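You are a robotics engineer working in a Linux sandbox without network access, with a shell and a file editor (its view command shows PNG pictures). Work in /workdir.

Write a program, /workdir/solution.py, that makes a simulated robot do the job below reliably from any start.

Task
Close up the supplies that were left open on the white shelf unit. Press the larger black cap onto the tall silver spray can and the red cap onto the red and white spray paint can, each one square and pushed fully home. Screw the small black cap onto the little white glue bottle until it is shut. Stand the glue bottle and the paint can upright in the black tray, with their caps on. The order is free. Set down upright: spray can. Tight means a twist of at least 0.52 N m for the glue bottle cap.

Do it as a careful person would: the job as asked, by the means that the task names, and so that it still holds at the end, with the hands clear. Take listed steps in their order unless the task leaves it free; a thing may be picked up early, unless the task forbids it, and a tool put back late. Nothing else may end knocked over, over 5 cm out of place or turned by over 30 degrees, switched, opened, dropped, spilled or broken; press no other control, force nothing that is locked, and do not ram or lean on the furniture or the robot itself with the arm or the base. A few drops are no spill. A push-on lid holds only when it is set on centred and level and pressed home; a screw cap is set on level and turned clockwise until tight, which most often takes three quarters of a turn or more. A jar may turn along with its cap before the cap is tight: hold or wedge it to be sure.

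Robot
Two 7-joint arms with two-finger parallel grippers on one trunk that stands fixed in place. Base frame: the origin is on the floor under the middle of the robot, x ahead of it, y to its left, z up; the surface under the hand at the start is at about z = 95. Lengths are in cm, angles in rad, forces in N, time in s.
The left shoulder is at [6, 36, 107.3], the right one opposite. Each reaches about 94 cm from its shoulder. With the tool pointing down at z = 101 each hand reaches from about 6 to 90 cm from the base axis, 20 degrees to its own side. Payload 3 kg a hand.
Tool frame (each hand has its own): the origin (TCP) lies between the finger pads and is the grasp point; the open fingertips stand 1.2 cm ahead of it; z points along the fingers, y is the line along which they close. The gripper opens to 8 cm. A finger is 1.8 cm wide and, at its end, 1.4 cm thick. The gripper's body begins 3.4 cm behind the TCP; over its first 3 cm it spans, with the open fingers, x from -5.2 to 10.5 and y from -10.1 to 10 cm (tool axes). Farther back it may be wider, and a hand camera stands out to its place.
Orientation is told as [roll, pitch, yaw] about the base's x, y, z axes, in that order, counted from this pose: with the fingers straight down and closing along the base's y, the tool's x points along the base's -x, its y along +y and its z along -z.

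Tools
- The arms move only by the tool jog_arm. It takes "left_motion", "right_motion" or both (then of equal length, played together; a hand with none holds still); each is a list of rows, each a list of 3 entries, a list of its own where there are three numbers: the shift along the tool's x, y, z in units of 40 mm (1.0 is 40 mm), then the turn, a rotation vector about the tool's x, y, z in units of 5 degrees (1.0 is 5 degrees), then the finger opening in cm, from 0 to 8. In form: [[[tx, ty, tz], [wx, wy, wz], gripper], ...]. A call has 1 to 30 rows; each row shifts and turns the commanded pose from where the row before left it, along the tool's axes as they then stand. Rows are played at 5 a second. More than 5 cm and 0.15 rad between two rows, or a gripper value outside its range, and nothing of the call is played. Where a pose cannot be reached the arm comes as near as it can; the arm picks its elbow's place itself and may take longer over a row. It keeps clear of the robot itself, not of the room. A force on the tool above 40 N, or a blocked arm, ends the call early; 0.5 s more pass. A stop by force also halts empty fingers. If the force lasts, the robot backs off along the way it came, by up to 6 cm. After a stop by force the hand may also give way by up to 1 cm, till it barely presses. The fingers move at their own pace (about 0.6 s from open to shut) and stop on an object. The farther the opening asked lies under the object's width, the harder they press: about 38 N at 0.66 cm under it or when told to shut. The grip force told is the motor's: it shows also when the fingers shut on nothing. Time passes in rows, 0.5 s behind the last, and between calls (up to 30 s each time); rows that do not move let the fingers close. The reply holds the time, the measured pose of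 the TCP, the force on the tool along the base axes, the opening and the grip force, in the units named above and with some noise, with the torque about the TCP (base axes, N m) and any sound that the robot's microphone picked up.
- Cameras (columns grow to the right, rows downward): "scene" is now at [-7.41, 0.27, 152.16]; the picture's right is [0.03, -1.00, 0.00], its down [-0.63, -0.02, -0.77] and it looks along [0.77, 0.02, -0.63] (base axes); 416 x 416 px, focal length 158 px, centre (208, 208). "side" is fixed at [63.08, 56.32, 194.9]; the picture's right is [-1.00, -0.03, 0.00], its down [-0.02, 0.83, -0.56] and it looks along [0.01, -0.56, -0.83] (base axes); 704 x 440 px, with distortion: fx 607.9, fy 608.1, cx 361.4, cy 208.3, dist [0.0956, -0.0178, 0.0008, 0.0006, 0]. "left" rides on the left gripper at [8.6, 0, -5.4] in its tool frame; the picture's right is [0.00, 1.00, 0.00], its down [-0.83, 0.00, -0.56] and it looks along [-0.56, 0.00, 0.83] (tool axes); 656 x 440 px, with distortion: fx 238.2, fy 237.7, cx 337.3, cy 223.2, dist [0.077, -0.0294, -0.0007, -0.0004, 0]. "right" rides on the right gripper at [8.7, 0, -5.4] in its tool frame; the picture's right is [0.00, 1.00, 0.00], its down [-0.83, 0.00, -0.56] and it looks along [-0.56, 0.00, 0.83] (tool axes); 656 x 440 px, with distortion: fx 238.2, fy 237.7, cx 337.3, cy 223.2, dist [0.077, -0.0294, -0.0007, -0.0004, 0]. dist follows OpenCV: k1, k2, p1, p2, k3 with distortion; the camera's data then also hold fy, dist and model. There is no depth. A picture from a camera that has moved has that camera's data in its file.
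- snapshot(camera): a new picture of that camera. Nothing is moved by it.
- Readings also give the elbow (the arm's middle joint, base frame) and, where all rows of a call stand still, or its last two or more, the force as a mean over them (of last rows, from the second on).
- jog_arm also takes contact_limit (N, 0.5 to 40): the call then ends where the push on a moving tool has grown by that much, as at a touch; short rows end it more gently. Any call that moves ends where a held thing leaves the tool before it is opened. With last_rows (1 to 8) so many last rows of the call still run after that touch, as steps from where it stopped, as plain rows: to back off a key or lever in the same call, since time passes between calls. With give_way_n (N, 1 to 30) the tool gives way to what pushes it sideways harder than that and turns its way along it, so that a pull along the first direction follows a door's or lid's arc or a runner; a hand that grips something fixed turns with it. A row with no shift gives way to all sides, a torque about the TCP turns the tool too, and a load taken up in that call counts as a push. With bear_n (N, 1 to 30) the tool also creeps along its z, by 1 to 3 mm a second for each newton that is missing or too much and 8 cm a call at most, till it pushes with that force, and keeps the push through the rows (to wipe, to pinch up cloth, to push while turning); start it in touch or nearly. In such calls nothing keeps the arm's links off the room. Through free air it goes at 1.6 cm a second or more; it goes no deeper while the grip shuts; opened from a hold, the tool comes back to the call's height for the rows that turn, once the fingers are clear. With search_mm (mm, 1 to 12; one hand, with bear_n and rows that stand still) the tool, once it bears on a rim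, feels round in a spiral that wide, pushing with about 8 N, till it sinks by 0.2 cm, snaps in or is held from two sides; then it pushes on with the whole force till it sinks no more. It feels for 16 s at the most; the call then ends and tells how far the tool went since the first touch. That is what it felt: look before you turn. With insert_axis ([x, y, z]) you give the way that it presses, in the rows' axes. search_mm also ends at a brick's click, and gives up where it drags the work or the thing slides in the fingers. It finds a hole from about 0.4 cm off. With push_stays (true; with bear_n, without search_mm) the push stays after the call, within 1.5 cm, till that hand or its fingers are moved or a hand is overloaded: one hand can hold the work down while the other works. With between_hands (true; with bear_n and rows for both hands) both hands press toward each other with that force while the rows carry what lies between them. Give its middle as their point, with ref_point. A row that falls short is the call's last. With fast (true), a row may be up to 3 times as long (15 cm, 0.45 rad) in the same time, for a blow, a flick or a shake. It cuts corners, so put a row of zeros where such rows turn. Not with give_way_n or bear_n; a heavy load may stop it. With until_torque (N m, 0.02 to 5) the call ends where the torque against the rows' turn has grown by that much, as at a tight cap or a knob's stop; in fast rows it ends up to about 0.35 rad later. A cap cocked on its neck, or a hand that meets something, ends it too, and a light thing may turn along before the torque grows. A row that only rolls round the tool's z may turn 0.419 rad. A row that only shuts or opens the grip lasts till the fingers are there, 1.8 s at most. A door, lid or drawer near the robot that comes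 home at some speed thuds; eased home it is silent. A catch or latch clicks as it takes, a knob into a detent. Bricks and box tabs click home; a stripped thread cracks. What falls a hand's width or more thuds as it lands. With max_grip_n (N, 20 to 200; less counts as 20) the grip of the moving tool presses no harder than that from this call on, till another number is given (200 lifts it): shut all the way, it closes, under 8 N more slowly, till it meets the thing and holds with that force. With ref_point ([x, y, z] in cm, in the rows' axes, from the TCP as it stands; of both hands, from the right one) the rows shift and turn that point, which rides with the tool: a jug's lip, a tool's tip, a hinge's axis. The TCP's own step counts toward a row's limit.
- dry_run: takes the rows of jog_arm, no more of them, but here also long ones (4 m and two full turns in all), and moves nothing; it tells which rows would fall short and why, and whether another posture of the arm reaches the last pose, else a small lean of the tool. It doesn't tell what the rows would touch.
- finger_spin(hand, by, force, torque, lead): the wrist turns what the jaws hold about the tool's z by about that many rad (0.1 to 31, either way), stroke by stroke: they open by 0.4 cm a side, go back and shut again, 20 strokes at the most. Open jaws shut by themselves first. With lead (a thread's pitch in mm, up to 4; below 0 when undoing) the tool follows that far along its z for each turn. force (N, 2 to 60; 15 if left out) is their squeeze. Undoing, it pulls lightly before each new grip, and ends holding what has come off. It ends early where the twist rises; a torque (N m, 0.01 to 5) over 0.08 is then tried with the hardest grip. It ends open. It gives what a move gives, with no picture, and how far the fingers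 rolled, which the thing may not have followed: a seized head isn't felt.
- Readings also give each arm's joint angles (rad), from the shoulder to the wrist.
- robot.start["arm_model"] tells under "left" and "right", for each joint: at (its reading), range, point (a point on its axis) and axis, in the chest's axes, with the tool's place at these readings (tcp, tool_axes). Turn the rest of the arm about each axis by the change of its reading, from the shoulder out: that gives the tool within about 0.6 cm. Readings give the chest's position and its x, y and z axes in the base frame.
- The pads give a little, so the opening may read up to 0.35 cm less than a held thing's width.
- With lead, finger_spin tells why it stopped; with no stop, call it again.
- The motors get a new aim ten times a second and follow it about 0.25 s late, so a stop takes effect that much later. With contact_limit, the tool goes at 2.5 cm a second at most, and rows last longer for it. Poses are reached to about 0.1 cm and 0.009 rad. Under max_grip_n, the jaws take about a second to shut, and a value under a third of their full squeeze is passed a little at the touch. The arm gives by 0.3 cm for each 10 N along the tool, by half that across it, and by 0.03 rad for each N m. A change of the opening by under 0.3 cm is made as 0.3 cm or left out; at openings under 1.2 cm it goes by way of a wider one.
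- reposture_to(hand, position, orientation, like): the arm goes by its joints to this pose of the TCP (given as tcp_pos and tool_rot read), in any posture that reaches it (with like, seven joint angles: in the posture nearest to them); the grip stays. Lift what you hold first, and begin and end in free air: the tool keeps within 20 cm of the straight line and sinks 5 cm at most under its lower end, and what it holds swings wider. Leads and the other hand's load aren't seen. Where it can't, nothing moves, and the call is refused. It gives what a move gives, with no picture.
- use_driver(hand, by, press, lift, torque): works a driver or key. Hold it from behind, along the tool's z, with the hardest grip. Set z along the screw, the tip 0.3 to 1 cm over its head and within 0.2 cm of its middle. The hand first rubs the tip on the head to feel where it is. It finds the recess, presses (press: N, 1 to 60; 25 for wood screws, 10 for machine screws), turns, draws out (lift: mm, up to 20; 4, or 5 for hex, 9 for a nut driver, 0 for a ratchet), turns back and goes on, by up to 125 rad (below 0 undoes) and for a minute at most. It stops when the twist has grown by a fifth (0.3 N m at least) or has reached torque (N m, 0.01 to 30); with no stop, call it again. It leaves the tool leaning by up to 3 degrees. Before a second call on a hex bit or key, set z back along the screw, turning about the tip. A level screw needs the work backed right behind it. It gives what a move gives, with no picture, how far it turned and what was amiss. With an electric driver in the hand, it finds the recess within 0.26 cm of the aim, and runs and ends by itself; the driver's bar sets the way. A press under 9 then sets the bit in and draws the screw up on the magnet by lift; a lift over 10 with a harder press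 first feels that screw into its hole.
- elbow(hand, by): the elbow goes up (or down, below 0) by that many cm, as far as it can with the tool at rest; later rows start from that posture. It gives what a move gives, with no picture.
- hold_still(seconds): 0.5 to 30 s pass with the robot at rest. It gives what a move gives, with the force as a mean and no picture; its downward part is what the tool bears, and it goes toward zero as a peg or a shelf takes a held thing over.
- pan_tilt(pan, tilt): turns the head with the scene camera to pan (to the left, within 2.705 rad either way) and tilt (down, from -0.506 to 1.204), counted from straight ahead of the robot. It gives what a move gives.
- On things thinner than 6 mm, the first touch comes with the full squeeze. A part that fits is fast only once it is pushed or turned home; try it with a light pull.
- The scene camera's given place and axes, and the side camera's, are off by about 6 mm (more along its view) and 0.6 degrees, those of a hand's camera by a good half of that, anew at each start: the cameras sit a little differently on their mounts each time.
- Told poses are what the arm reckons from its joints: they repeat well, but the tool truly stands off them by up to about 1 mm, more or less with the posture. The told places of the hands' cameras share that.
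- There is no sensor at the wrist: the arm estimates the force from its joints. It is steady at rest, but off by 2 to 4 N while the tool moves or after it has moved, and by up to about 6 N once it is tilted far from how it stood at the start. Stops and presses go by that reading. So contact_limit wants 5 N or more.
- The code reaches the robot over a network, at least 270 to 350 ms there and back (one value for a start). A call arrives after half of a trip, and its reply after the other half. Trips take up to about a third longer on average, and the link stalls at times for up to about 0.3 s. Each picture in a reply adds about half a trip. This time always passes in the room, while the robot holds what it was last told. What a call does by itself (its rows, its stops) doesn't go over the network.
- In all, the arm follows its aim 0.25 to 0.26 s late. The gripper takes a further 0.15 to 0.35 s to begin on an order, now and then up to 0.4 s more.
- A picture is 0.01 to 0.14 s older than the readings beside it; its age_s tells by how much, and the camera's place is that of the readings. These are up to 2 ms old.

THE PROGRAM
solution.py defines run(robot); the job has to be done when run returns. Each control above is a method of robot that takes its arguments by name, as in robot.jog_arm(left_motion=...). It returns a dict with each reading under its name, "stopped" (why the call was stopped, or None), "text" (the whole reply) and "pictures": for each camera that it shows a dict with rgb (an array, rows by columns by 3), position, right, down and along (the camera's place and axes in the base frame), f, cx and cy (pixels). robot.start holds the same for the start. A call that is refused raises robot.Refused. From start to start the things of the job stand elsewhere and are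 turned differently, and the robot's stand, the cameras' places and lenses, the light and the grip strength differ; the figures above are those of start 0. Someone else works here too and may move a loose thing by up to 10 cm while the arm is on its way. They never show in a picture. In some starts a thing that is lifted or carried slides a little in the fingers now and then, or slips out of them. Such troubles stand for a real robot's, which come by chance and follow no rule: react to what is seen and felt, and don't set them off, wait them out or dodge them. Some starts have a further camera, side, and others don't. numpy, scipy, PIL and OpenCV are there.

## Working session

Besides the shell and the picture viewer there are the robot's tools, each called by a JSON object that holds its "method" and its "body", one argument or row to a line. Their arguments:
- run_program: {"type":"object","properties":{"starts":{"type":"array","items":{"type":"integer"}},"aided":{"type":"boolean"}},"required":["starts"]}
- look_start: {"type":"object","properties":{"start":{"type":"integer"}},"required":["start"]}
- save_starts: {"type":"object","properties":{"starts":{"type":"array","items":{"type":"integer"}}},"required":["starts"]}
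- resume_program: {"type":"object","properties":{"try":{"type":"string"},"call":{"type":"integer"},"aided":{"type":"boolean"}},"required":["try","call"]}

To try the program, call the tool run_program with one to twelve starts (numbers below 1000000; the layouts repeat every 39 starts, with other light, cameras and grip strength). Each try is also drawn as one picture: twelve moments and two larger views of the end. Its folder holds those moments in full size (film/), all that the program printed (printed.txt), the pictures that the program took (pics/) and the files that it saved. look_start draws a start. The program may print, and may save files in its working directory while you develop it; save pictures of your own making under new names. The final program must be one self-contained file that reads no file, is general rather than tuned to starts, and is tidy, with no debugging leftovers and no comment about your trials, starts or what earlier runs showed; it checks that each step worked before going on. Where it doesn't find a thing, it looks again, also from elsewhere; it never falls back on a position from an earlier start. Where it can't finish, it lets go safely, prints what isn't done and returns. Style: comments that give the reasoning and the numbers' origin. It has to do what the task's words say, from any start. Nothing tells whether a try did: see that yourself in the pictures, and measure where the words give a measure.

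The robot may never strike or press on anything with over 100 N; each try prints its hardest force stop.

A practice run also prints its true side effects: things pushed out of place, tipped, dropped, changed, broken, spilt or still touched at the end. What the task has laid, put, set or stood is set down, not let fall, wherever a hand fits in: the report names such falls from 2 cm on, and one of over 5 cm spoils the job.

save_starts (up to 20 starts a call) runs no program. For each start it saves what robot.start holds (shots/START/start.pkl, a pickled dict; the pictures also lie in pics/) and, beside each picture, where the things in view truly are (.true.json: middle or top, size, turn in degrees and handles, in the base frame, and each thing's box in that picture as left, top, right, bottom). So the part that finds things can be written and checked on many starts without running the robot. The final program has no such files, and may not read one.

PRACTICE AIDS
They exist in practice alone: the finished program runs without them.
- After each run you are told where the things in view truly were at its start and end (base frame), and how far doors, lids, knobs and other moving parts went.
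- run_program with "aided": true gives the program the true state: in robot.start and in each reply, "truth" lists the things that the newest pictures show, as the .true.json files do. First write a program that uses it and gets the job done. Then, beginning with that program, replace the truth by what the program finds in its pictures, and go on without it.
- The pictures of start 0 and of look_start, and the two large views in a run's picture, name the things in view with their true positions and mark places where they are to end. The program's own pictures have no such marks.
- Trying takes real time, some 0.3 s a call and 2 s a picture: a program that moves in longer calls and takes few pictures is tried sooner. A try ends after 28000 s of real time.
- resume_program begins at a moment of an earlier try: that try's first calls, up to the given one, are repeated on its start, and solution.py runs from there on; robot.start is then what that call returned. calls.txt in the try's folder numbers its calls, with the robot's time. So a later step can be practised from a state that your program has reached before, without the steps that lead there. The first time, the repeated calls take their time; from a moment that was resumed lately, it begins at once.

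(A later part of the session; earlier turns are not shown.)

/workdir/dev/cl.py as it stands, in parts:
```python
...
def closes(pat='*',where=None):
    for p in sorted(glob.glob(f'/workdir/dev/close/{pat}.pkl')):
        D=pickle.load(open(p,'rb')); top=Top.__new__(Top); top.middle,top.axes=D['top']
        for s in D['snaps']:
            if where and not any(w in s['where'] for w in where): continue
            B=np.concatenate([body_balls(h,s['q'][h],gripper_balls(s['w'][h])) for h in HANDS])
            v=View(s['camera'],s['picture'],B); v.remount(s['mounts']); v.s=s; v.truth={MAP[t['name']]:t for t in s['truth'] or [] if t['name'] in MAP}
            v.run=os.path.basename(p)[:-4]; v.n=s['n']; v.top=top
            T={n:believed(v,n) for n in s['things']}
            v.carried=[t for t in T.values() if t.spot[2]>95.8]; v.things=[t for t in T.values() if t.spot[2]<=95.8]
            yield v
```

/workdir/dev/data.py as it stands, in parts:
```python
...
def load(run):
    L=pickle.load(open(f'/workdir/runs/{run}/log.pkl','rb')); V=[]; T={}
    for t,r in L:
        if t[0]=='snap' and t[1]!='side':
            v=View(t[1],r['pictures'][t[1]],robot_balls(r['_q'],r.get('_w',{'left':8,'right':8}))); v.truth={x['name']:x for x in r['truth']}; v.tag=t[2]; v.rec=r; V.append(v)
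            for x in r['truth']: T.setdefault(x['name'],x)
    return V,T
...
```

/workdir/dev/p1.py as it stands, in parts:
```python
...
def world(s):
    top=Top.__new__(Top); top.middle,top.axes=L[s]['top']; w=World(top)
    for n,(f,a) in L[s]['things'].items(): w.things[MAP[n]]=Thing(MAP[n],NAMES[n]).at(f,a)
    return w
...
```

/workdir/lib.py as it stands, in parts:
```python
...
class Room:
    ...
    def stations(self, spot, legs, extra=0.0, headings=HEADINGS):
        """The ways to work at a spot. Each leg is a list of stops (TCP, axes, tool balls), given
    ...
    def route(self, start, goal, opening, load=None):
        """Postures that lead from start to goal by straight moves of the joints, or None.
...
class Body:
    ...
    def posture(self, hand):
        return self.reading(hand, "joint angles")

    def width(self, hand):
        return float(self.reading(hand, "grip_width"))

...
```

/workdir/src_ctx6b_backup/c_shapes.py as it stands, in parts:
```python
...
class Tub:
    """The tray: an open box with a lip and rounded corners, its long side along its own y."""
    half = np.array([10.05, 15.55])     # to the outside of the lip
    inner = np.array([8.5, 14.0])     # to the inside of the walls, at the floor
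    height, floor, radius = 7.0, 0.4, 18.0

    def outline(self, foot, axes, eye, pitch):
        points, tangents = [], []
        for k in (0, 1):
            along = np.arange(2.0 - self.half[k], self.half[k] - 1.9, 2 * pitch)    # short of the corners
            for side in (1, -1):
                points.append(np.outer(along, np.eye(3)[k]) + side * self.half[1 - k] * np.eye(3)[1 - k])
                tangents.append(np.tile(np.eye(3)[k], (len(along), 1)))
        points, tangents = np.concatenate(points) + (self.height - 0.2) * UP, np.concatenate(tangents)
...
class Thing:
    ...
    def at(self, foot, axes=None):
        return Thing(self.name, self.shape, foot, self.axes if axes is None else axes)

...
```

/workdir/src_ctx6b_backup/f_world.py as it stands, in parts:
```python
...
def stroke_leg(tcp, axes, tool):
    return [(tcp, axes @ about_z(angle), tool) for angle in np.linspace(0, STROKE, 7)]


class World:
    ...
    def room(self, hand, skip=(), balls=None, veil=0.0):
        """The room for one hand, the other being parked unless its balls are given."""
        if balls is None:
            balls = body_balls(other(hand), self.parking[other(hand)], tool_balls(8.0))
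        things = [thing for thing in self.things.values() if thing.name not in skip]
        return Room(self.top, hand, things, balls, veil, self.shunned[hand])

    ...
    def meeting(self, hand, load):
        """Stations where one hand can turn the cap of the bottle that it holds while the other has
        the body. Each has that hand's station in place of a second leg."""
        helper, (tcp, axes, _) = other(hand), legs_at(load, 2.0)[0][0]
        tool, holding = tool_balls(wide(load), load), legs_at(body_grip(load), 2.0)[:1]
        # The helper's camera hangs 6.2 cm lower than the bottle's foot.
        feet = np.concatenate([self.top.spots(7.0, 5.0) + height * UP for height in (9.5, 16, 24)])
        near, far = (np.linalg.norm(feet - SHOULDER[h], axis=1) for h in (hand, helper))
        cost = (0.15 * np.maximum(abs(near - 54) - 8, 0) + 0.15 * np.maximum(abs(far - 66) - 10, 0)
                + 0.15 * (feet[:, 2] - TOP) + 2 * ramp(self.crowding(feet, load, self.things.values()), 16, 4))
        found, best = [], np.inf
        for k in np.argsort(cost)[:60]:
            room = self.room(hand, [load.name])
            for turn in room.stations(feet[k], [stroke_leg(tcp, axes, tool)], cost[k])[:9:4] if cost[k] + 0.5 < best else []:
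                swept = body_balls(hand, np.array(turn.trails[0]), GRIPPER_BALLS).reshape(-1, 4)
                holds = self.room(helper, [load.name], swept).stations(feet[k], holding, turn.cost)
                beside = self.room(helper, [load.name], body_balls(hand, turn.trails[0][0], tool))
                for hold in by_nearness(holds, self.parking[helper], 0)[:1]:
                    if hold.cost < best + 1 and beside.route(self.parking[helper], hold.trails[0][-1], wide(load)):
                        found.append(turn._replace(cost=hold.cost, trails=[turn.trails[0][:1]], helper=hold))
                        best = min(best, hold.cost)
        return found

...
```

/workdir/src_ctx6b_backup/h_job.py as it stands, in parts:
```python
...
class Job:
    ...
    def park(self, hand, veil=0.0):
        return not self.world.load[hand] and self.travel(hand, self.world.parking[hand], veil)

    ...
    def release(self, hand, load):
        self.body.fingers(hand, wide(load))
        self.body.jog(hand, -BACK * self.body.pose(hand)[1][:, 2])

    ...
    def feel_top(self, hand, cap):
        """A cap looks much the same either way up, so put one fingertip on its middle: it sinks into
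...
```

```bash
cd /workdir && sed -n 1,270p src/h_job.py
```

```text
# ---------------------------------------------------------------------------------------------
# The job
# ---------------------------------------------------------------------------------------------

SEEN = 0.27                 # of a thing that is there, 0.35 to 0.75 of the outline show; of bare ground, 0.15
VEIL = 30.0                 # the silver can with its cap, which is the tallest thing of the job
# The glue cap has 0.1 cm of play on the neck. Where it meets the rim instead, these places are tried.
DABS = [about_z(2 * np.pi * k / count) @ [radius, 0, 0] for radius, count in ((0, 1), (0.13, 6), (0.26, 12))
        for k in range(count)]
TIGHT = 0.52                # N m, from the task
TWIST_NOISE = 0.07          # N m: the scatter of the twist while the cap still turns freely
PATIENCE = 40               # steps before the job is given up; without mishaps it takes 9 to 13


class Job:
    def __init__(self, robot):
        self.body = Body(robot)
        self.first_views = [self.body.view(camera, robot.start) for camera in CAMERAS]
        self.world = World(Top(self.first_views))
        self.missing = {}           # things that have to be searched for
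        self.errand = None          # the goals of a load that is only being moved aside or righted

    # ----- getting about -----

    def travel(self, hand, goal, veil=0.0):
        """Take the arm to a posture by a free way; False if there is none."""
        body, world, peer = self.body, self.world, other(hand)
        if abs(body.posture(hand) - goal).max() < 0.03:
            return True
        balls = body_balls(peer, body.posture(peer), tool_balls(body.width(peer), world.load[peer]))
        path = world.room(hand, balls=balls, veil=veil).route(body.posture(hand), goal, body.width(hand), world.load[hand])
        arrived = bool(path) and all(body.swing(hand, q) for start, end in zip(path, path[1:])
                                     for q in pieces(hand, start, end))
        if not arrived:
            world.shunned[hand].append(goal)
        self.check_holds()
        return arrived

    def park(self, hand, veil=0.0):
        return not self.world.load[hand] and self.travel(hand, self.world.parking[hand], veil)

    def rise(self, hand, height):
        """Go straight up by that much, if there is room."""
        tcp, axes = self.body.pose(hand)
        q, reached = follow(hand, self.body.posture(hand), tcp + height * UP, axes)
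        return reached and slack(q) > 0.1 and self.travel(hand, q)

    def visit(self, hand, stations, leg):
        """Go to the end of that leg of the best station that can be got to, and give the station."""
        for station in by_nearness(stations, self.body.posture(hand), leg)[:12]:
            if self.travel(hand, station.trails[leg][-1]):
                return station

    @contextlib.contextmanager
    def excursion(self, hand):
        """For work in touch with things: if it goes wrong, the hand goes back where it came from, and
        will come by another way next time."""
        start, q = self.body.pose(hand), self.body.posture(hand)
        try:
            yield
        except Surprise:
            self.world.shunned[hand].append(q)
            if not self.world.load[hand] and not self.body.opening[hand]:
                self.body.fingers(hand, 8.0)
            self.body.glide(hand, *start)
            raise

    def check_holds(self):
        """A thin cap gives by up to 1 cm in the grip; fingers that are nearer still hold nothing."""
        for hand, load in self.world.load.items():
            if load and self.body.width(hand) < grip_width(load) - 1.5:
                self.world.load[hand], self.missing[load.name] = None, load
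                raise Surprise(f"the {load.name} has left the {hand} hand")

    def held(self, hand):
        """The hand's load in base axes."""
        (tcp, axes), load = self.body.pose(hand), self.world.load[hand]
        return load.at(tcp + axes @ load.foot, axes @ load.axes)

    def pose_for(self, hand, load, foot, axis=UP):
        """The pose nearest to the present one at which a load has that foot and that axis."""
        axes = self.body.pose(hand)[1]
        axes = turned(np.cross(axes @ load.axes[:, 2], axis)) @ axes
        return foot - axes @ load.foot, axes

    # ----- seeing -----

    def view(self, camera):
        view = self.body.view(camera)
        view.carried = [self.held(hand) for hand in HANDS if self.world.load[hand]]
        return view

    def around(self, name):
        return [thing for thing in self.world.things.values() if thing.name != name]

    def vantages(self, hand, along):
        """Postures from which a hand's camera sees the top around a point `along` its length: two
        aslant from either side and two from straight above, all higher than the tallest thing."""
        top, load = self.world.top, self.world.load[hand]
        way = (top.middle + along * top.axes[:, 0] - SHOULDER[hand]) * [1, 1, 0]
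        heading, distance = np.arctan2(way[1], way[0]), np.clip(np.linalg.norm(way) - 12, 45, 60)
        for ahead, aside, turn, lean in ((-4, -12, 50, 0), (8, 8, 180, -35), (-10, -8, 180, -35), (-4, 12, -50, 0)):
            tcp = SHOULDER[hand] * [1, 1, 0] + about_z(heading) @ [distance + ahead, aside, TOP + VEIL + 9]
            axes = tool_axes(heading + np.radians(turn), np.radians(lean))
            if load:
                tcp, axes = tcp + load.shape.height * UP, about_z(heading + np.radians(turn)) @ load.axes.T
            q = easiest(hand, tcp, axes)
            if q is not None:
                yield q

    def tour(self, along):
        """Pictures from the vantages of both hands, or of the one that is not free to get out of the way."""
        views = []
        for hand in [hand for hand in HANDS if self.world.load[hand]] or HANDS:
            self.park(other(hand), VEIL)
            views += [self.view(hand) for q in self.vantages(hand, along) if self.travel(hand, q, VEIL)]
            self.park(hand, VEIL)
        return views + [self.view("scene")]

    def detect(self, views, least, tipped=False):
        """Search the pictures for the missing things."""
        for name in [name for name in SHAPES if name in self.missing]:
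            found = search(self.missing[name], views, self.around(name), self.world.top, tipped and name != "tray")
            if found.match > least:
                self.world.things[name] = found
                del self.missing[name]

    def survey(self):
        """Find all things and correct the cameras. Before that is done the fits are poor, so a first
        search only serves the cameras and is repeated. If things are amiss, look from elsewhere."""
        world, views = self.world, self.first_views
        for along in (-38, -52, -15):
            views = views + self.tour(along)
            for least in (0.08, 0.25):
                world.things, self.missing = {}, {name: Thing(name, shape) for name, shape in SHAPES.items()}
                self.detect(views, least)
                round_things = [thing for thing in world.things.values() if thing.shape is not TRAY]
                self.body.mounts = calibrate([(view, thing, self.around(thing.name)) for view in views
                                              for thing in round_things], self.body.mounts)
            if not self.missing:
                return

    def find_missing(self):
        """Look for things that have fallen or been moved, with the hands first lifted clear of them."""
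        views = []
        for hand in HANDS:
            if self.body.pose(hand)[0][2] < TOP + VEIL:
                self.rise(hand, 10.0) or self.rise(hand, 5.0)
                views.append(self.view(hand))
        for along in (-38, -52, -15):
            if self.missing:
                views += self.tour(along)
                self.detect(views, 0.25, tipped=True)

    def confirm(self, name, view):
        """Measure a resting thing anew in a close picture, and see that no other thing in it has been
        moved. One picture can mislead, so what seems to be gone is searched for in earnest."""
        world = self.world
        for thing in list(world.things.values()):
            others, wanted = self.around(thing.name), thing.name == name
            found = fit(thing, [view], others, world.top)
            if thing.name in world.doubtful | world.inverted and not thing.lies:
                inverted = fit(thing.on(thing.spot, about_y(np.pi)), [view], others, world.top)
                found = inverted if inverted.edges > found.edges else found
            if wanted or found.shown > 0.7 and found.edges < SEEN:
                rival = search(thing, [view], others, world.top, near=thing.spot)
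                moved = np.linalg.norm(rival.spot - found.spot) > 1.5 and rival.merit > max(1.3 * found.merit, 0.15)
                if moved or wanted and found.edges < SEEN:
                    self.missing[thing.name] = world.things.pop(thing.name)
                    raise Surprise(f"the {thing.name} is not where it was")
            if wanted:
                world.things[name] = found
        return world.things.get(name)

    def gauge(self, hand, view):
        """Fit the load in a picture. It looks as narrow as the jaws have squeezed it, may have slid
        along its axis, and seems to sit off their middle by as much as the camera is still off."""
        load = self.held(hand)
        load.shape = load.shape.narrowed(self.body.width(hand) / grip_width(self.world.load[hand]))
        doubt = freedom([0.4 * load.axes[:, 2], 0.3 * self.body.pose(hand)[1][:, 1]])
        return fit(load, [view], self.around(load.name), self.world.top, doubt, 0.6)

    # ----- handling -----

    def seize(self, hand, load):
        """Shut the fingers on a thing. The thin push-on caps get the gentlest squeeze that there is."""
        width = self.body.fingers(hand, 0, 20 if load.name in ("red cap", "black cap") else 200)
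        if not -1.3 < width - grip_width(load) < 0.5:
            raise Surprise(f"the {hand} hand did not get the {load.name}")

    def release(self, hand, load):
        self.body.fingers(hand, wide(load))
        self.body.jog(hand, -BACK * self.body.pose(hand)[1][:, 2])

    def adopt(self, hand, thing):
        """Note a thing as the hand's load, with its y along the jaws. They have centred it; across
        them it has stayed where it was."""
        tcp, axes = self.body.pose(hand)
        axis = thing.axes[:, 2] @ axes
        across = unit(np.cross([0, 1, 0], axis))
        self.world.load[hand] = thing.at((thing.foot - tcp) @ axes * [1, 0, 1], np.c_[across, np.cross(axis, across), axis])

    def feel_top(self, hand, cap):
        """A cap looks much the same either way up, so put one fingertip on its middle: it sinks into
        the open end by 1 cm, while the closed end holds it back by 0.4 cm or more, with about 15 N."""
        body, world, (tcp, axes) = self.body, self.world, self.body.pose(hand)
        opening = cap.shape.radius + 0.1        # the other finger then passes the wall by 0.8 cm
        places = cap.foot + cap.shape.height * UP - [[0, side * (opening / 2 + 0.7), 1.2] for side in (1, -1)] @ axes.T
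        gaps = world.room(hand, [cap.name]).gap(placed(tool_balls(opening), places, axes))
        place = places[gaps.argmax()]
        with self.excursion(hand):
            if gaps.max() < LEAST_GAP:
                raise Surprise(f"there is no room to feel the {cap.name}")
            body.fingers(hand, opening)
            body.glide(hand, place + UP, axes, 0.05, contact_limit=12)
            body.jog(hand, -2 * UP, pace=0.25)
            sunk = body.pose(hand)[0][2] < place[2] - 0.8
            body.jog(hand, 2 * UP)
        body.glide(hand, tcp, axes)
        world.doubtful.remove(cap.name)
        (world.inverted.add if sunk else world.inverted.discard)(cap.name)

    def take(self, carry):
        _, hand, load, pick, _ = carry
        body, world, name, before = self.body, self.world, load.name, pick.trails[0][-1]
        self.park(other(hand))
        body.fingers(hand, wide(load))
        if not (self.travel(hand, before) or self.park(hand) and self.travel(hand, before)):
            raise Surprise(f"there is no free way to the {name}")
        thing = self.confirm(name, self.view(hand))
        if name in world.doubtful and not self.errand:
            return self.feel_top(hand, thing)
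        world.doubtful |= {name} & SEATS.keys()
        if thing.lies:
            skew = np.cross(thing.axes[:, 2], body.pose(hand)[1] @ load.axes[:, 2])[2]
            thing = swivelled(thing, load, np.clip(skew, -SKEW, SKEW))
        with self.excursion(hand):
            self.missing[name] = world.things.pop(name)     # until the fingers have it
            body.glide(hand, *self.pose_for(hand, load, thing.foot, thing.axes[:, 2]), contact_limit=12)
            self.seize(hand, load)
        del self.missing[name]
        self.adopt(hand, thing)
        body.jog(hand, rise_from(thing.spot) * UP, pace=0.8)
        self.check_holds()

    def lower(self, hand, pose, past, enough):
        """Come down on a pose in steps of 0.25 cm, which add 4 N each once the load bears, until there
        is `enough(push)` or the hand is `past` the pose. Gives the push."""
        body, (tcp, axes) = self.body, pose
        try:
            body.glide(hand, tcp + 1.4 * UP, axes, 0.05, contact_limit=12)
        except Touch:
            # A load that has slid arrives early, but after more than 3 cm it would have left the pads.
            if body.pose(hand)[0][2] > tcp[2] + 3:
                raise
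            body.jog(hand, 1.2 * UP)
        # The force reading has an offset that depends on the way the arm last moved, so go down first.
        body.jog(hand, -0.4 * UP, rest=3)
        idle, push = body.reading(hand, "mean force")[2], 0.0
        for _ in range(22):
            self.check_holds()
            miss = tcp - body.pose(hand)[0]
            if enough(push) or miss[2] > past:
                break
            # With the cap on its can the jaws may take hold in earnest; gently they slip at 22 N.
            grip = {"max_grip_n": 200} if push > 12 else {}
            body.jog(hand, [*(miss[:2] * 0.6 * (push < 3)), -0.25], rest=2, **grip)
            push = body.reading(hand, "mean force")[2] - idle
        return push
```

```bash
cd /workdir && sed -n 271,540p src/h_job.py
```

```text
    def let_go(self, hand, push, thing):
        """Take the push off, open, draw back along the fingers, and see that the thing is as it should be."""
        load = self.world.load[hand]
        if push > 4:
            self.body.jog(hand, GIVE * (push - 3) * UP)
        self.world.load[hand], self.world.things[thing.name] = None, thing
        self.release(hand, load)
        self.confirm(thing.name, self.view(hand))

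    def set_down(self, hand, stations):
        """Rest the load on the spot of one of the stations; False if none can be got to."""
        load = self.world.load[hand]
        station = self.visit(hand, stations, 1)
        if station is None:
            return False
        self.confirm("tray" if in_the_tray(station.spot) else None, self.view(hand))
        goal = load.on(station.spot, links(hand, station.trails[0][0])["axes"] @ load.axes)
        with self.excursion(hand):
            push = self.lower(hand, self.pose_for(hand, load, goal.foot, goal.axes[:, 2]), 1.0, lambda push: push > 5)
            if push < 5:
                raise Surprise(f"nothing took the weight of the {load.name}")
        self.let_go(hand, push, goal if goal.lies else load.on(station.spot, np.eye(3)))
        return True

    def line_up(self, hand):
        """Measure the held cap and its can or bottle, and bring the one just over the other. Gives that
        can, or None if there is no way there or the cap does not sit right in the fingers."""
        body, world, cap = self.body, self.world, self.world.load[hand]
        if self.visit(hand, world.capping(hand, cap), 1) is None:
            return None
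        view, (tcp, axes) = self.view(hand), body.pose(hand)
        can, found = self.confirm(SEATS[cap.name][0], view), self.gauge(hand, view)
        if found.edges < 0.7 * SEEN:        # the fingers and the dark floor take up much of its outline
            return None
        cap.foot[1] = (found.foot - tcp) @ axes[:, 1]
        body.glide(hand, *self.pose_for(hand, cap, can.foot + (can.shape.height + 1.2) * UP))
        return can

    def press_cap(self, hand):
        """Press the held cap home, which it answers with a snap; False if it does not."""
        body, cap, can = self.body, self.world.load[hand], self.line_up(hand)
        if can is None:
            return False
        seat, snaps, above = SEATS[cap.name][1], body.snaps, body.pose(hand)
        with self.excursion(hand):
            # More than 0.25 cm off centre the cap slips past its bead without resistance.
            for dab in DABS[:7]:
                # Push fits take up to 25 N, and the arm stops itself at 40 N.
                push = self.lower(hand, self.pose_for(hand, cap, can.foot + seat * UP + 1.7 * dab), 0.5,
                                  lambda push: push > (20 if body.snaps > snaps else 30))
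                if body.snaps > snaps or push > 30:
                    break
        if body.snaps == snaps:
            body.glide(hand, *above)
            return False
        self.let_go(hand, push, Thing(can.name, can.shape.topped(cap.shape, seat), can.foot))
        return True

    def find_neck(self, hand, tcp, axes):
        """Dab the glue cap about the pose in which it would bear on the rim, until it sinks over the
        neck. A cap that has slid meets the rim higher up, which the first dab tells."""
        body, level, hover = self.body, tcp[2], 1.0
        for dab in DABS:
            body.glide(hand, np.array([*(tcp + dab)[:2], level + hover]), axes, 0.05, pace=0.6)
            body.jog(hand, -(hover + 0.45) * UP, pace=0.25)
            height = body.pose(hand)[0][2]
            if height < level - 0.25:
                return True
            body.jog(hand, (hover + 0.4) * UP)
            level, hover = height if hover > 0.5 else level, 0.3
        return False

    def start_thread(self, hand):
        """Set the glue cap on the neck, turn it into the thread and lift the bottle by it."""
        body, world = self.body, self.world
        cap, bottle = world.load[hand], self.line_up(hand)
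        if bottle is None:
            return False
        above = body.pose(hand)
        with self.excursion(hand):
            if not self.find_neck(hand, *self.pose_for(hand, cap, bottle.foot + BOTTLE.height * UP)):
                body.glide(hand, *above)
                return False
            body.jog(hand, rest=3, bear_n=12)
            body.jog(hand, turn=STROKE * UP, rest=2, bear_n=12)
        self.adopt(hand, Thing(bottle.name, BOTTLE.topped(BOTTLE_CAP, SEATS[cap.name][1]), bottle.foot))
        world.started = True
        del world.things[bottle.name]
        body.jog(hand, 4.5 * UP, pace=0.6)
        self.check_holds()
        view = self.view(hand)
        if self.gauge(hand, view).merit < fit(bottle, [view], self.around(bottle.name), world.top).merit:
            world.load[hand], world.things[bottle.name], world.started = cap, bottle, False
            raise Surprise("the glue cap has not caught the thread")
        return True

    def twist(self, hand):
        """The torque against a clockwise turn of the cap, and the force across it. The hand that turns
        has twice the say of the one that holds, whose reading drifts as it is pushed about."""
        turning, holding = (self.body.reading(who, "torque")[2] for who in (hand, other(hand)))
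        return np.r_[(2 * turning - holding) / 3, self.body.reading(hand, "mean force")[:2]]

    def stroke(self, hand, wind_back, twists):
        """One clockwise stroke on the cap of the bottle in the other hand, which adds to the list of
        twists felt. True if the turning has to end, as the cap is tight or the fingers are slipping."""
        body, idle = self.body, []
        body.fingers(hand, wide(self.world.load[hand]))
        try:
            body.jog(hand, turn=-(STROKE + 0.1) * wind_back * UP)
            # The readings have offsets too, so they are first taken while turning with open jaws.
            for _ in range(3):
                body.jog(hand, turn=0.033 * UP, rest=2)
                idle.append(self.twist(hand))
        finally:
            body.fingers(hand, 0)
        for _ in range(round(STROKE / 0.1)):
            self.check_holds()
            body.jog(hand, turn=0.1 * UP, rest=2)
            twist, *across = self.twist(hand) - np.mean(idle, 0)
            twists.append(twist)
            if self.world.tight:        # this step was for good measure
                return True
            self.world.tight = twist > TIGHT + 2 * TWIST_NOISE or (np.array(twists) > TIGHT).sum() > 3
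            # The twist rises by 0.2 N m a step. If it stalls, or the bottle is dragged aside, the
            # fingers are slipping, and in the end they would roll the bottle out from between them.
            if max(twists[:-10], default=0) > 5 * TWIST_NOISE or np.hypot(*across) > 9:
                return True
        return self.world.tight

    def tighten(self, hand):
        """Hold the bottle in the other hand and turn the cap until it is tight; False if it is not."""
        body, world, helper = self.body, self.world, other(hand)
        self.park(helper)
        station = self.visit(hand, world.meeting(hand, world.load[hand]), 0)
        if station is None:
            return False
        hold = body_grip(world.load[hand])
        body.fingers(helper, wide(hold))
        if not self.travel(helper, station.helper.trails[0][-1]):
            raise Surprise("there is no free way to the bottle for the second hand")
        bottle, twists = self.held(hand), []
        with self.excursion(helper):
            body.glide(helper, *self.pose_for(helper, hold, bottle.foot + 3.5 * (bottle.axes[:, 2] - UP)), 0.05)
            self.seize(helper, hold)
            # The thread is about one turn long, and five strokes make one and a half.
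            for count in range(5):
                if self.stroke(hand, count > 0, twists):
                    break
        self.release(helper, hold)
        self.park(helper)
        return world.tight

    def turn_over(self, hand):
        """Pass a cap that is held by its open end to the other hand, which sets it down. The hands meet
        head to head with crossed jaws, and along the cap's axis, as a soft cap is easily knocked askew."""
        body, world, helper = self.body, self.world, other(hand)
        cap, quarter = world.load[hand], np.pi / 2 * np.sign(SHOULDER[hand][1])
        hold, spots = grip(cap, 0.0), world.top.spots(3.0, 8.0)
        # Both wrists are at ease 48 cm ahead. Upright jaws reach 10 cm down and still clear all things.
        foot = spots[cdist(spots, [[48, 0, TOP]]).argmin()] + (VEIL + 13) * UP
        frame = about_z(quarter) @ about_y(np.pi / 2)
        body.fingers(helper, wide(hold))
        for who, axes, local in ((hand, frame @ cap.axes.T, cap.foot), (helper, frame @ about_z(quarter), BACK * UP)):
            q = easiest(who, foot - axes @ local, axes)
            # Up here the elbow may be where it likes, as long as the hand has arrived.
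            if q is None or not self.travel(who, q) and np.linalg.norm(body.pose(who)[0] + axes @ local - foot) > 2:
                return False
        held = self.held(hand)
        tcp, axes = self.pose_for(helper, hold, 2 * held.middle - held.foot, -held.axes[:, 2])
        with self.excursion(helper):
            body.glide(helper, tcp - 5 * axes[:, 2], axes, 0.1)
            body.glide(helper, tcp, axes, 0.05)
            self.seize(helper, hold)
        world.load[hand], world.load[helper] = None, hold
        self.release(hand, hold)
        self.park(hand)
        return self.put_aside(helper)

    # ----- the whole -----

    def put_aside(self, hand):
        """Stand the load on a free place, or else lay it there; False if there is no way."""
        world = self.world
        goals = world.free_goals(self.held(hand), [hand])
        ways = (world.standing(hand, world.load[hand], [goal._replace(tilt=tilt) for goal in goals])
                for tilt in (0.0, np.pi / 2))
        return any(self.set_down(hand, stations) for stations in ways)

    def deliver(self, hand):
        """Do with the hand's load what is to be done with it, or else put it down for a new grip."""
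        world, load = self.world, self.world.load[hand]
        if self.errand:
            done = self.set_down(hand, world.standing(hand, load, self.errand))
        elif load.name in world.inverted:
            done = self.turn_over(hand)
        elif load.name == "glue cap":
            done = self.start_thread(hand)
        elif load.name in SEATS:
            done = self.press_cap(hand)
        elif load.name == "glue bottle" and not world.tight:
            done = self.tighten(hand)
        else:
            done = self.set_down(hand, world.stowing(hand, load))
        if not done and not all(self.put_aside(holder) for holder in HANDS if world.load[holder]):
            raise Surprise(f"there is no place for the {load.name}")

    def undone(self):
        world = self.world
        carried = [load.name for load in world.load.values() if load]
        return ([f"the {name} was not found" for name in self.missing]
                + [f"the {name} is still in a hand" for name in carried]
                + [f"the {name} lies on its side" for name, thing in world.things.items() if thing.lies]
                + [f"the {cap} is not on" for cap in SEATS if cap in [*self.missing, *world.things, *carried]]
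                + ["the glue cap is not tight"] * (not world.tight)
                + [f"the {name} does not stand in the tray" for name in STOWED if not world.stowed(name)])

    def advance(self):
        """Do the next thing that there is to do; False if there is none, or none that can be done."""
        self.check_holds()
        if self.missing:
            self.find_missing()
        if self.missing or not self.undone():
            return False
        for hand in HANDS:
            if self.world.load[hand]:
                self.deliver(hand)
                return True
        carry, self.errand = self.world.plan()
        if carry:
            self.take(carry)
        return bool(carry)

    def work(self):
        self.survey()
        for _ in range(PATIENCE):
            try:
                if not self.advance():
                    break
            except Surprise as surprise:
                print("Looking again:", surprise)
                # Fingers that have lost their load take a moment to shut, and the load to come to rest.
                self.body.call("hold_still", seconds=1.5)

    def withdraw(self):
        """Leave nothing in the hands, and take them out of the way."""
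        for hand in HANDS:
            with contextlib.suppress(Surprise):
                if self.world.load[hand]:
                    self.put_aside(hand)
        for hand in HANDS:
            with contextlib.suppress(Surprise):
                self.park(hand, VEIL * bool(self.missing))


def run(robot):
    job = Job(robot)
    try:
        job.work()
    except Surprise as surprise:
        print("Stopped:", surprise)
    job.withdraw()
    left = job.undone()
    print("Not done: " + "; ".join(left) if left else "Done.")
```

```bash
cd /workdir && cat dev/sub.py && cat > /tmp/tidy1.py <<'EOF'
import sys
sys.path.insert(0, '/workdir/dev')
from sub import sub
def rep(path, a, b):
    s = open(path).read()
    assert s.count(a) == 1, (path, a, s.count(a))
    open(path, 'w').write(s.replace(a, b))

rep('src/c_shapes.py', "inner = np.array([8.5, 14.0])     # to the inside", "inner = np.array([8.5, 14.0])       # to the inside")
rep('src/c_shapes.py', "    height, floor, radius = 7.0, 0.4, 18.0\n",
    "    height, floor = 7.0, 0.4\n    radius = 18.0                       # to its rounded corners\n")
rep('src/h_job.py', "PATIENCE = 40               # steps before the job is given up; without mishaps it takes 9 to 13",
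    "PATIENCE = 40               # steps before the job is given up; five things to take and deliver make ten")
rep('src/h_job.py', "            return self.feel_top(hand, thing)\n", "            self.feel_top(hand, thing)\n            return\n")
rep('src/h_job.py', """        path = world.room(hand, balls=balls, veil=veil).route(body.posture(hand), goal, body.width(hand), world.load[hand])
""", """        room = world.room(hand, balls=balls, veil=veil)
        path = room.route(body.posture(hand), goal, body.width(hand), world.load[hand])
""")
rep('src/h_job.py', """        self.world.load[hand] = thing.at((thing.foot - tcp) @ axes * [1, 0, 1], np.c_[across, np.cross(axis, across), axis])
""", """        foot = (thing.foot - tcp) @ axes * [1, 0, 1]
        self.world.load[hand] = thing.at(foot, np.c_[across, np.cross(axis, across), axis])
""")
rep('src/h_job.py', """        self.release(helper, hold)
        self.park(helper)
        return world.tight
""", """        print(f"The glue cap has taken a twist of {max(twists):.2f} N m.")
        self.release(helper, hold)
        self.park(helper)
        return world.tight
""")
rep('src/f_world.py', """            room = self.room(hand, [load.name])
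            for turn in room.stations(feet[k], [stroke_leg(tcp, axes, tool)], cost[k])[:9:4] if cost[k] + 0.5 < best else []:
""", """            if cost[k] + 0.5 >= best:
                break
            turns = self.room(hand, [load.name]).stations(feet[k], [stroke_leg(tcp, axes, tool)], cost[k])
            for turn in turns[:9:4]:
""")
EOF
python3 /tmp/tidy1.py && ./build.sh && awk 'length > 118 {print FILENAME": "FNR": "length}' src/[a-h]_*.py; python3 -c "import lib; print('ok')"; cat dev/par.sh; sed -n 1,40p dev/p1.py
```

```text
def sub(p,a,b,end=None):
    p='/workdir/'+p; s=open(p).read()
    if end is not None:
        i=s.index(a); j=s.index(end,i) if end else len(s); s=s[:i]+b+s[j:]
    else:
        assert a in s,(p,a); s=s.replace(a,b)
    open(p,'w').write(s)
src/d_vision.py: 226: 120
src/e_plan.py: 38: 119
src/g_body.py: 105: 119
src/h_job.py: 210: 119
ok
#!/bin/bash
export OMP_NUM_THREADS=1 OPENBLAS_NUM_THREADS=1; cd /workdir
python3 $1 "list($2)[0::2]" "${@:3}" > /tmp/a.txt 2>&1 &
python3 $1 "list($2)[1::2]" "${@:3}" > /tmp/b.txt 2>&1; wait; cat /tmp/a.txt /tmp/b.txt
from data import *
import sys
L=pickle.load(open('dev/layouts.pkl','rb'))
MAP={'hair spray can':'silver can','hair spray cap':'black cap','spray can':'paint can','lid':'red cap','glue bottle':'glue bottle','glue bottle cap':'glue cap','black tray':'tray'}
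def world(s):
    top=Top.__new__(Top); top.middle,top.axes=L[s]['top']; w=World(top)
    for n,(f,a) in L[s]['things'].items(): w.things[MAP[n]]=Thing(MAP[n],NAMES[n]).at(f,a)
    return w
def lean(load): return round(np.degrees(np.arctan2(-load.axes[0,2],-load.axes[2,2])))
def fmt(c): return f'{c.hand[0]}{lean(c.load)}:{c.cost:.1f}'
def play(w):
    out=[]
    for _ in range(12):
        if w.tight and 'red cap' not in w.things and 'black cap' not in w.things and all(w.stowed(n) for n in STOWED): break
        c,goals=w.plan(); tag='*' if goals else ''
        if not c: out.append('!!STUCK '+str(list(w.things))); break
        n=c.load.name; out.append(f"{tag}{n[0]}{n.split()[1][2]} {fmt(c)}")
        if n in SEATS and not tag:
            can,seat=SEATS[n]; b=w.things[can]; b.shape=b.shape.topped(w.things.pop(n).shape,seat)
            if n=='glue cap':
                load=grip(b,0); q=c.place.trails[2][-1]; o=other(c.hand); w.started=w.tight=True
                for k,m in enumerate(by_nearness(w.meeting(c.hand,load),q,0)[:12]):
                    if w.room(c.hand,[can]).route(q,m.trails[0][0],3.7,load):
                        out.append(f'm{k} {m.cost:.1f}z{m.spot[2]:.0f}'); break
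                else: out.append('!!meet'); continue
                st=by_nearness(w.stowing(c.hand,load) or w.standing(c.hand,load,w.free_goals(b.at(m.spot),[c.hand])),m.trails[0][-1],1)
                w.things[can]=b.at(st[0].spot)
        else: w.things[n]=w.things[n].at(c.place.spot)
    return out
if __name__=='__main__':
  for s in eval(sys.argv[1]):
    t0=time.time(); print(s,'|'.join(play(world(s))),f'{time.time()-t0:.0f}s',flush=True)
```

```bash
cd /workdir && cat src/dev_log.py && ls && ls runs 2>/dev/null | tail -5; df -h . | tail -1
```

```text
# ---- development logging ----
import pickle as _pk, time as _tm, traceback as _tb, sys as _sys
_MAP={'hair spray can':'silver can','hair spray cap':'black cap','spray can':'paint can','lid':'red cap','glue bottle':'glue bottle','glue bottle cap':'glue cap','black tray':'tray'}
_F=None; _LOG=[]; _TRUTH={}; _JOB=[]; _N=[0]
def _w(*a): print(*a,file=_F,flush=True)
def _r(x,n=2): return np.round(np.asarray(x,float),n).tolist()
_call=Body.call
def _c(self,control,**kw):
    _N[0]+=1; stop=None
    try: r=_call(self,control,**kw)
    except Refusal as e: _w(f'#{_N[0]} REFUSED',e); raise
    except Surprise as e: r=self.readings; stop=e
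    hand=kw.get('hand') or next((h for h in HANDS if h+'_motion' in kw),None)
    ch=[]
    for t in r.get('truth',[]):
        n=_MAP.get(t['name'])
        if n:
            o=_TRUTH.get(n); hh=[h for h in HANDS if _JOB and _JOB[0].world.load[h] and (_JOB[0].world.load[h].name==n)]
            if hh:
                p,R=self.pose(hh[0]); t['rel']=(np.array(t['centre'])-p)@R
                if not o or 'rel' not in o or np.linalg.norm(t['rel']-o['rel'])>.24: ch.append(f"<{n} in hand {_r(t['rel'])}t{t['tilt']}>")
                else: t['rel']=o['rel']
            elif o and (np.linalg.norm(np.subtract(o['centre'],t['centre']))>.35 or abs(o['tilt']-t['tilt'])>2) and not (n=='glue cap' and _JOB[0].world.started) and not (n=='red cap' and any(l and l.name=='paint can' for l in _JOB[0].world.load.values())): ch.append(f"<{n} {o['centre']}->{t['centre']}t{t['tilt']}>")
            _TRUTH[n]=t; t['at']=_N[0]
    if control=='snapshot':
        _w(f"#{_N[0]} snap {kw['camera']}",*ch)
        w=_JOB[0].world if _JOB else None
        _LOG.append(dict(n=_N[0],camera=kw['camera'],picture=r['pictures'][kw['camera']],truth=r.get('truth'),q={h:self.posture(h) for h in HANDS},w={h:self.width(h) for h in HANDS},pose={h:self.pose(h) for h in HANDS},mounts=self.mounts.copy(),where=[f.name for f in _tb.extract_stack()[-6:-2]],
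            things={t.name:(t.foot.copy(),t.axes.copy(),t.shape.height) for t in _JOB[0].around('')+[_JOB[0].held(h) for h in HANDS if w.load[h]]} if w else {}))
    elif hand:
        F=r.get(hand+'_mean force',r[hand+'_ft_force'])
        _w(f"#{_N[0]} {control[:3]} {hand[0]} t{r['time']} p{r[hand+'_tcp_pos']} F{_r(F,1)} Tz{r[hand+'_torque'][2]},{r[other(hand)+'_torque'][2]} w{r[hand+'_grip_width']},{r[hand+'_gripper_force']}",*([f"HEARD {r['heard']}"] if r.get('heard') else []),*([f"STOP {r['stopped']}"] if stop else []),*ch)
    if stop: raise stop
    return r
Body.call=_c
def _err(t):
    n=t.name; T=_TRUTH.get(n)
    if not T: return ''
    h=SHAPES[n].height if n!='silver can' else 26.3
    return f"err{_r((t.foot+t.axes[:,2]*h/2-T['centre'])*10,1)}mm tilt{np.degrees(np.arccos(np.clip(t.axes[2,2],-1,1))):.1f}/{T['tilt']}"+('' if T.get('at')==_N[0] else ' (old)')
_fit=fit
def fit(*a,**k):
    f=_fit(*a,**k)
    who=_sys._getframe(1).f_code.co_name
    if who!='search' and (who!='confirm' or _sys._getframe(1).f_locals['wanted'] or f.shown>.7 and f.edges<.27): _w(f"   FIT {who} {f.name} m{f.match:.2f} e{f.edges:.2f} s{f.shown:.2f} moved{_r((f.foot-a[0].foot)*10,1)} {_err(f)}")
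    return f
def _trace(cls,name):
    f=getattr(cls,name)
    def g(self,*a,**k):
        if name=='take': c=a[0]; _w(f"== take {c.load.name} {c.hand} lean{np.degrees(np.arctan2(-c.load.axes[0,2],-c.load.axes[2,2])):.0f} cost{c.cost:.1f} to{_r(c.place.spot,1)}")
        else: _w('==',name,*[x for x in a if isinstance(x,str)])
        try: r=f(self,*a,**k)
        except Surprise as e:
            if not hasattr(e,'seen'): e.seen=1; _w('!! SURPRISE',e)
            raise
        if name in('survey','detect'):
            for t in self.world.things.values(): _w(f"   {t.name} {_r(t.foot[:2],1)} m{getattr(t,'match',0):.2f} s{getattr(t,'shown',0):.1f} {_err(t)}")
        if name=='feel_top': _w('FAULT? inverted',a[1].name in self.world.inverted,_TRUTH.get(a[1].name,{}).get('tilt'))
        elif r is False: _w('!! SURPRISE false',name)
        return r
    setattr(cls,name,g)
for _n in 'survey take set_down press_cap start_thread tighten lower let_go find_missing turn_over feel_top put_aside'.split():
    if hasattr(Job,_n): _trace(Job,_n)
_init=Job.__init__
def _i(self,robot): _init(self,robot); _JOB[:]=[self]
Job.__init__=_i
_run=run
def run(robot):
    global _F
    _F=open('log.txt','w'); t=_tm.time(); _N[0]=0; _LOG.clear(); _TRUTH.clear(); _JOB.clear()
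    for x in robot.start.get('truth',[]):
        if x['name'] in _MAP: _TRUTH[_MAP[x['name']]]=x
    try: _run(robot)
    except Exception: _w(_tb.format_exc()); print(_tb.format_exc()[-150:])
    finally:
        _w(f'real {_tm.time()-t:.0f}s cpu {_tm.process_time():.0f}s'); _pk.dump(dict(start=robot.start,snaps=_LOG,top=(_JOB[0].world.top.middle,_JOB[0].world.top.axes) if _JOB else None),open('log.pkl','wb'))
build.sh
cam.py
dev
e.py
ehelp.py
explib.py
kin.py
lib.py
mont.py
pics
runs
shots
snaps.py
solution.py
src
src_ctx4_backup
src_ctx5_backup
src_ctx6_backup
src_ctx6b_backup
start0
truth.py
v
025_start34
025_start35
025_start5
025_start7
025_start9
/dev/vda        252G  6.1G   76G   8% /
```

```bash
cd /workdir && time dev/par.sh dev/p1.py "range(10)" | cut -c1-200; cmp lib.py solution.py && grep -c "" solution.py; grep -n "truth\|open(\|pickle\|side" solution.py | grep -v "aside\|inside\|outside\|beside\|for side\|sides\|side \*\|\* side\|(side\|side)" | cut -c1-160 | head
```

```text
0 rp r-15:1.6|bp l-15:1.7|gp l0:2.4|m0 3.2z104|gt l-70:11.4|pn l-60:7.0 68s
2 rp r-30:2.1|bp l-50:3.3|gp r0:1.1|m0 2.5z104|gt r-50:7.4|pn r-40:8.4 68s
4 rp r0:1.2|bp l-40:2.7|gp r0:4.6|m0 4.9z119|pn r30:4.2 92s
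6 rp r-15:1.6|bp l15:1.8|pn r-60:7.2|gp r0:1.2|m0 3.4z104|gt l30:8.7 58s
8 rp l0:1.1|bp l30:2.4|gp r0:1.2|m0 4.9z119|gt r15:3.8|pn r-40:4.7 119s
1 rp r0:1.3|bp l-15:1.5|gp r0:1.3|m0 2.8z104|gt r-60:7.6|pn l-50:5.0 50s
3 rp l0:2.2|bp l-30:1.8|gp r0:3.3|m0 5.7z119|gt r15:3.9|pn l30:3.9 72s
5 rp r0:1.2|bp l15:1.8|pn r30:3.7|gp r0:5.2|m0 2.5z104|gt r30:7.5 46s
7 rp r0:1.4|bp l15:1.6|gp r0:5.2|m0 2.5z104|gt r-40:5.8|pn r-60:8.4 34s
9 rp l0:1.3|bp l15:1.9|gp r0:1.3|m0 3.1z104|gt l-50:6.2|pn l30:7.5 76s
1894
76:# The forearm in the axes of its last link; it bulges to one side, taken here as both.
275:    """The tray: an open box with a lip and rounded corners, its long side along its own y."""
672:    if thing.axes[2, 2] < -0.5:     # whether it really is upside down is left to the fingers to find out
944:    """The opening that passes a load with 0.8 cm to spare on each side."""
972:          for hand, side in zip(HANDS, (1, -1))}
1026:        self.inverted = set()                   # caps that were last felt to be upside down
1456:        aslant from either side and two from straight above, all higher than the tallest thing."""
1843:                + [f"the {name} lies on its side" for name, thing in world.things.items() if thing.lies]
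real	6m45.616s
user	11m17.700s
sys	0m0.476s
```

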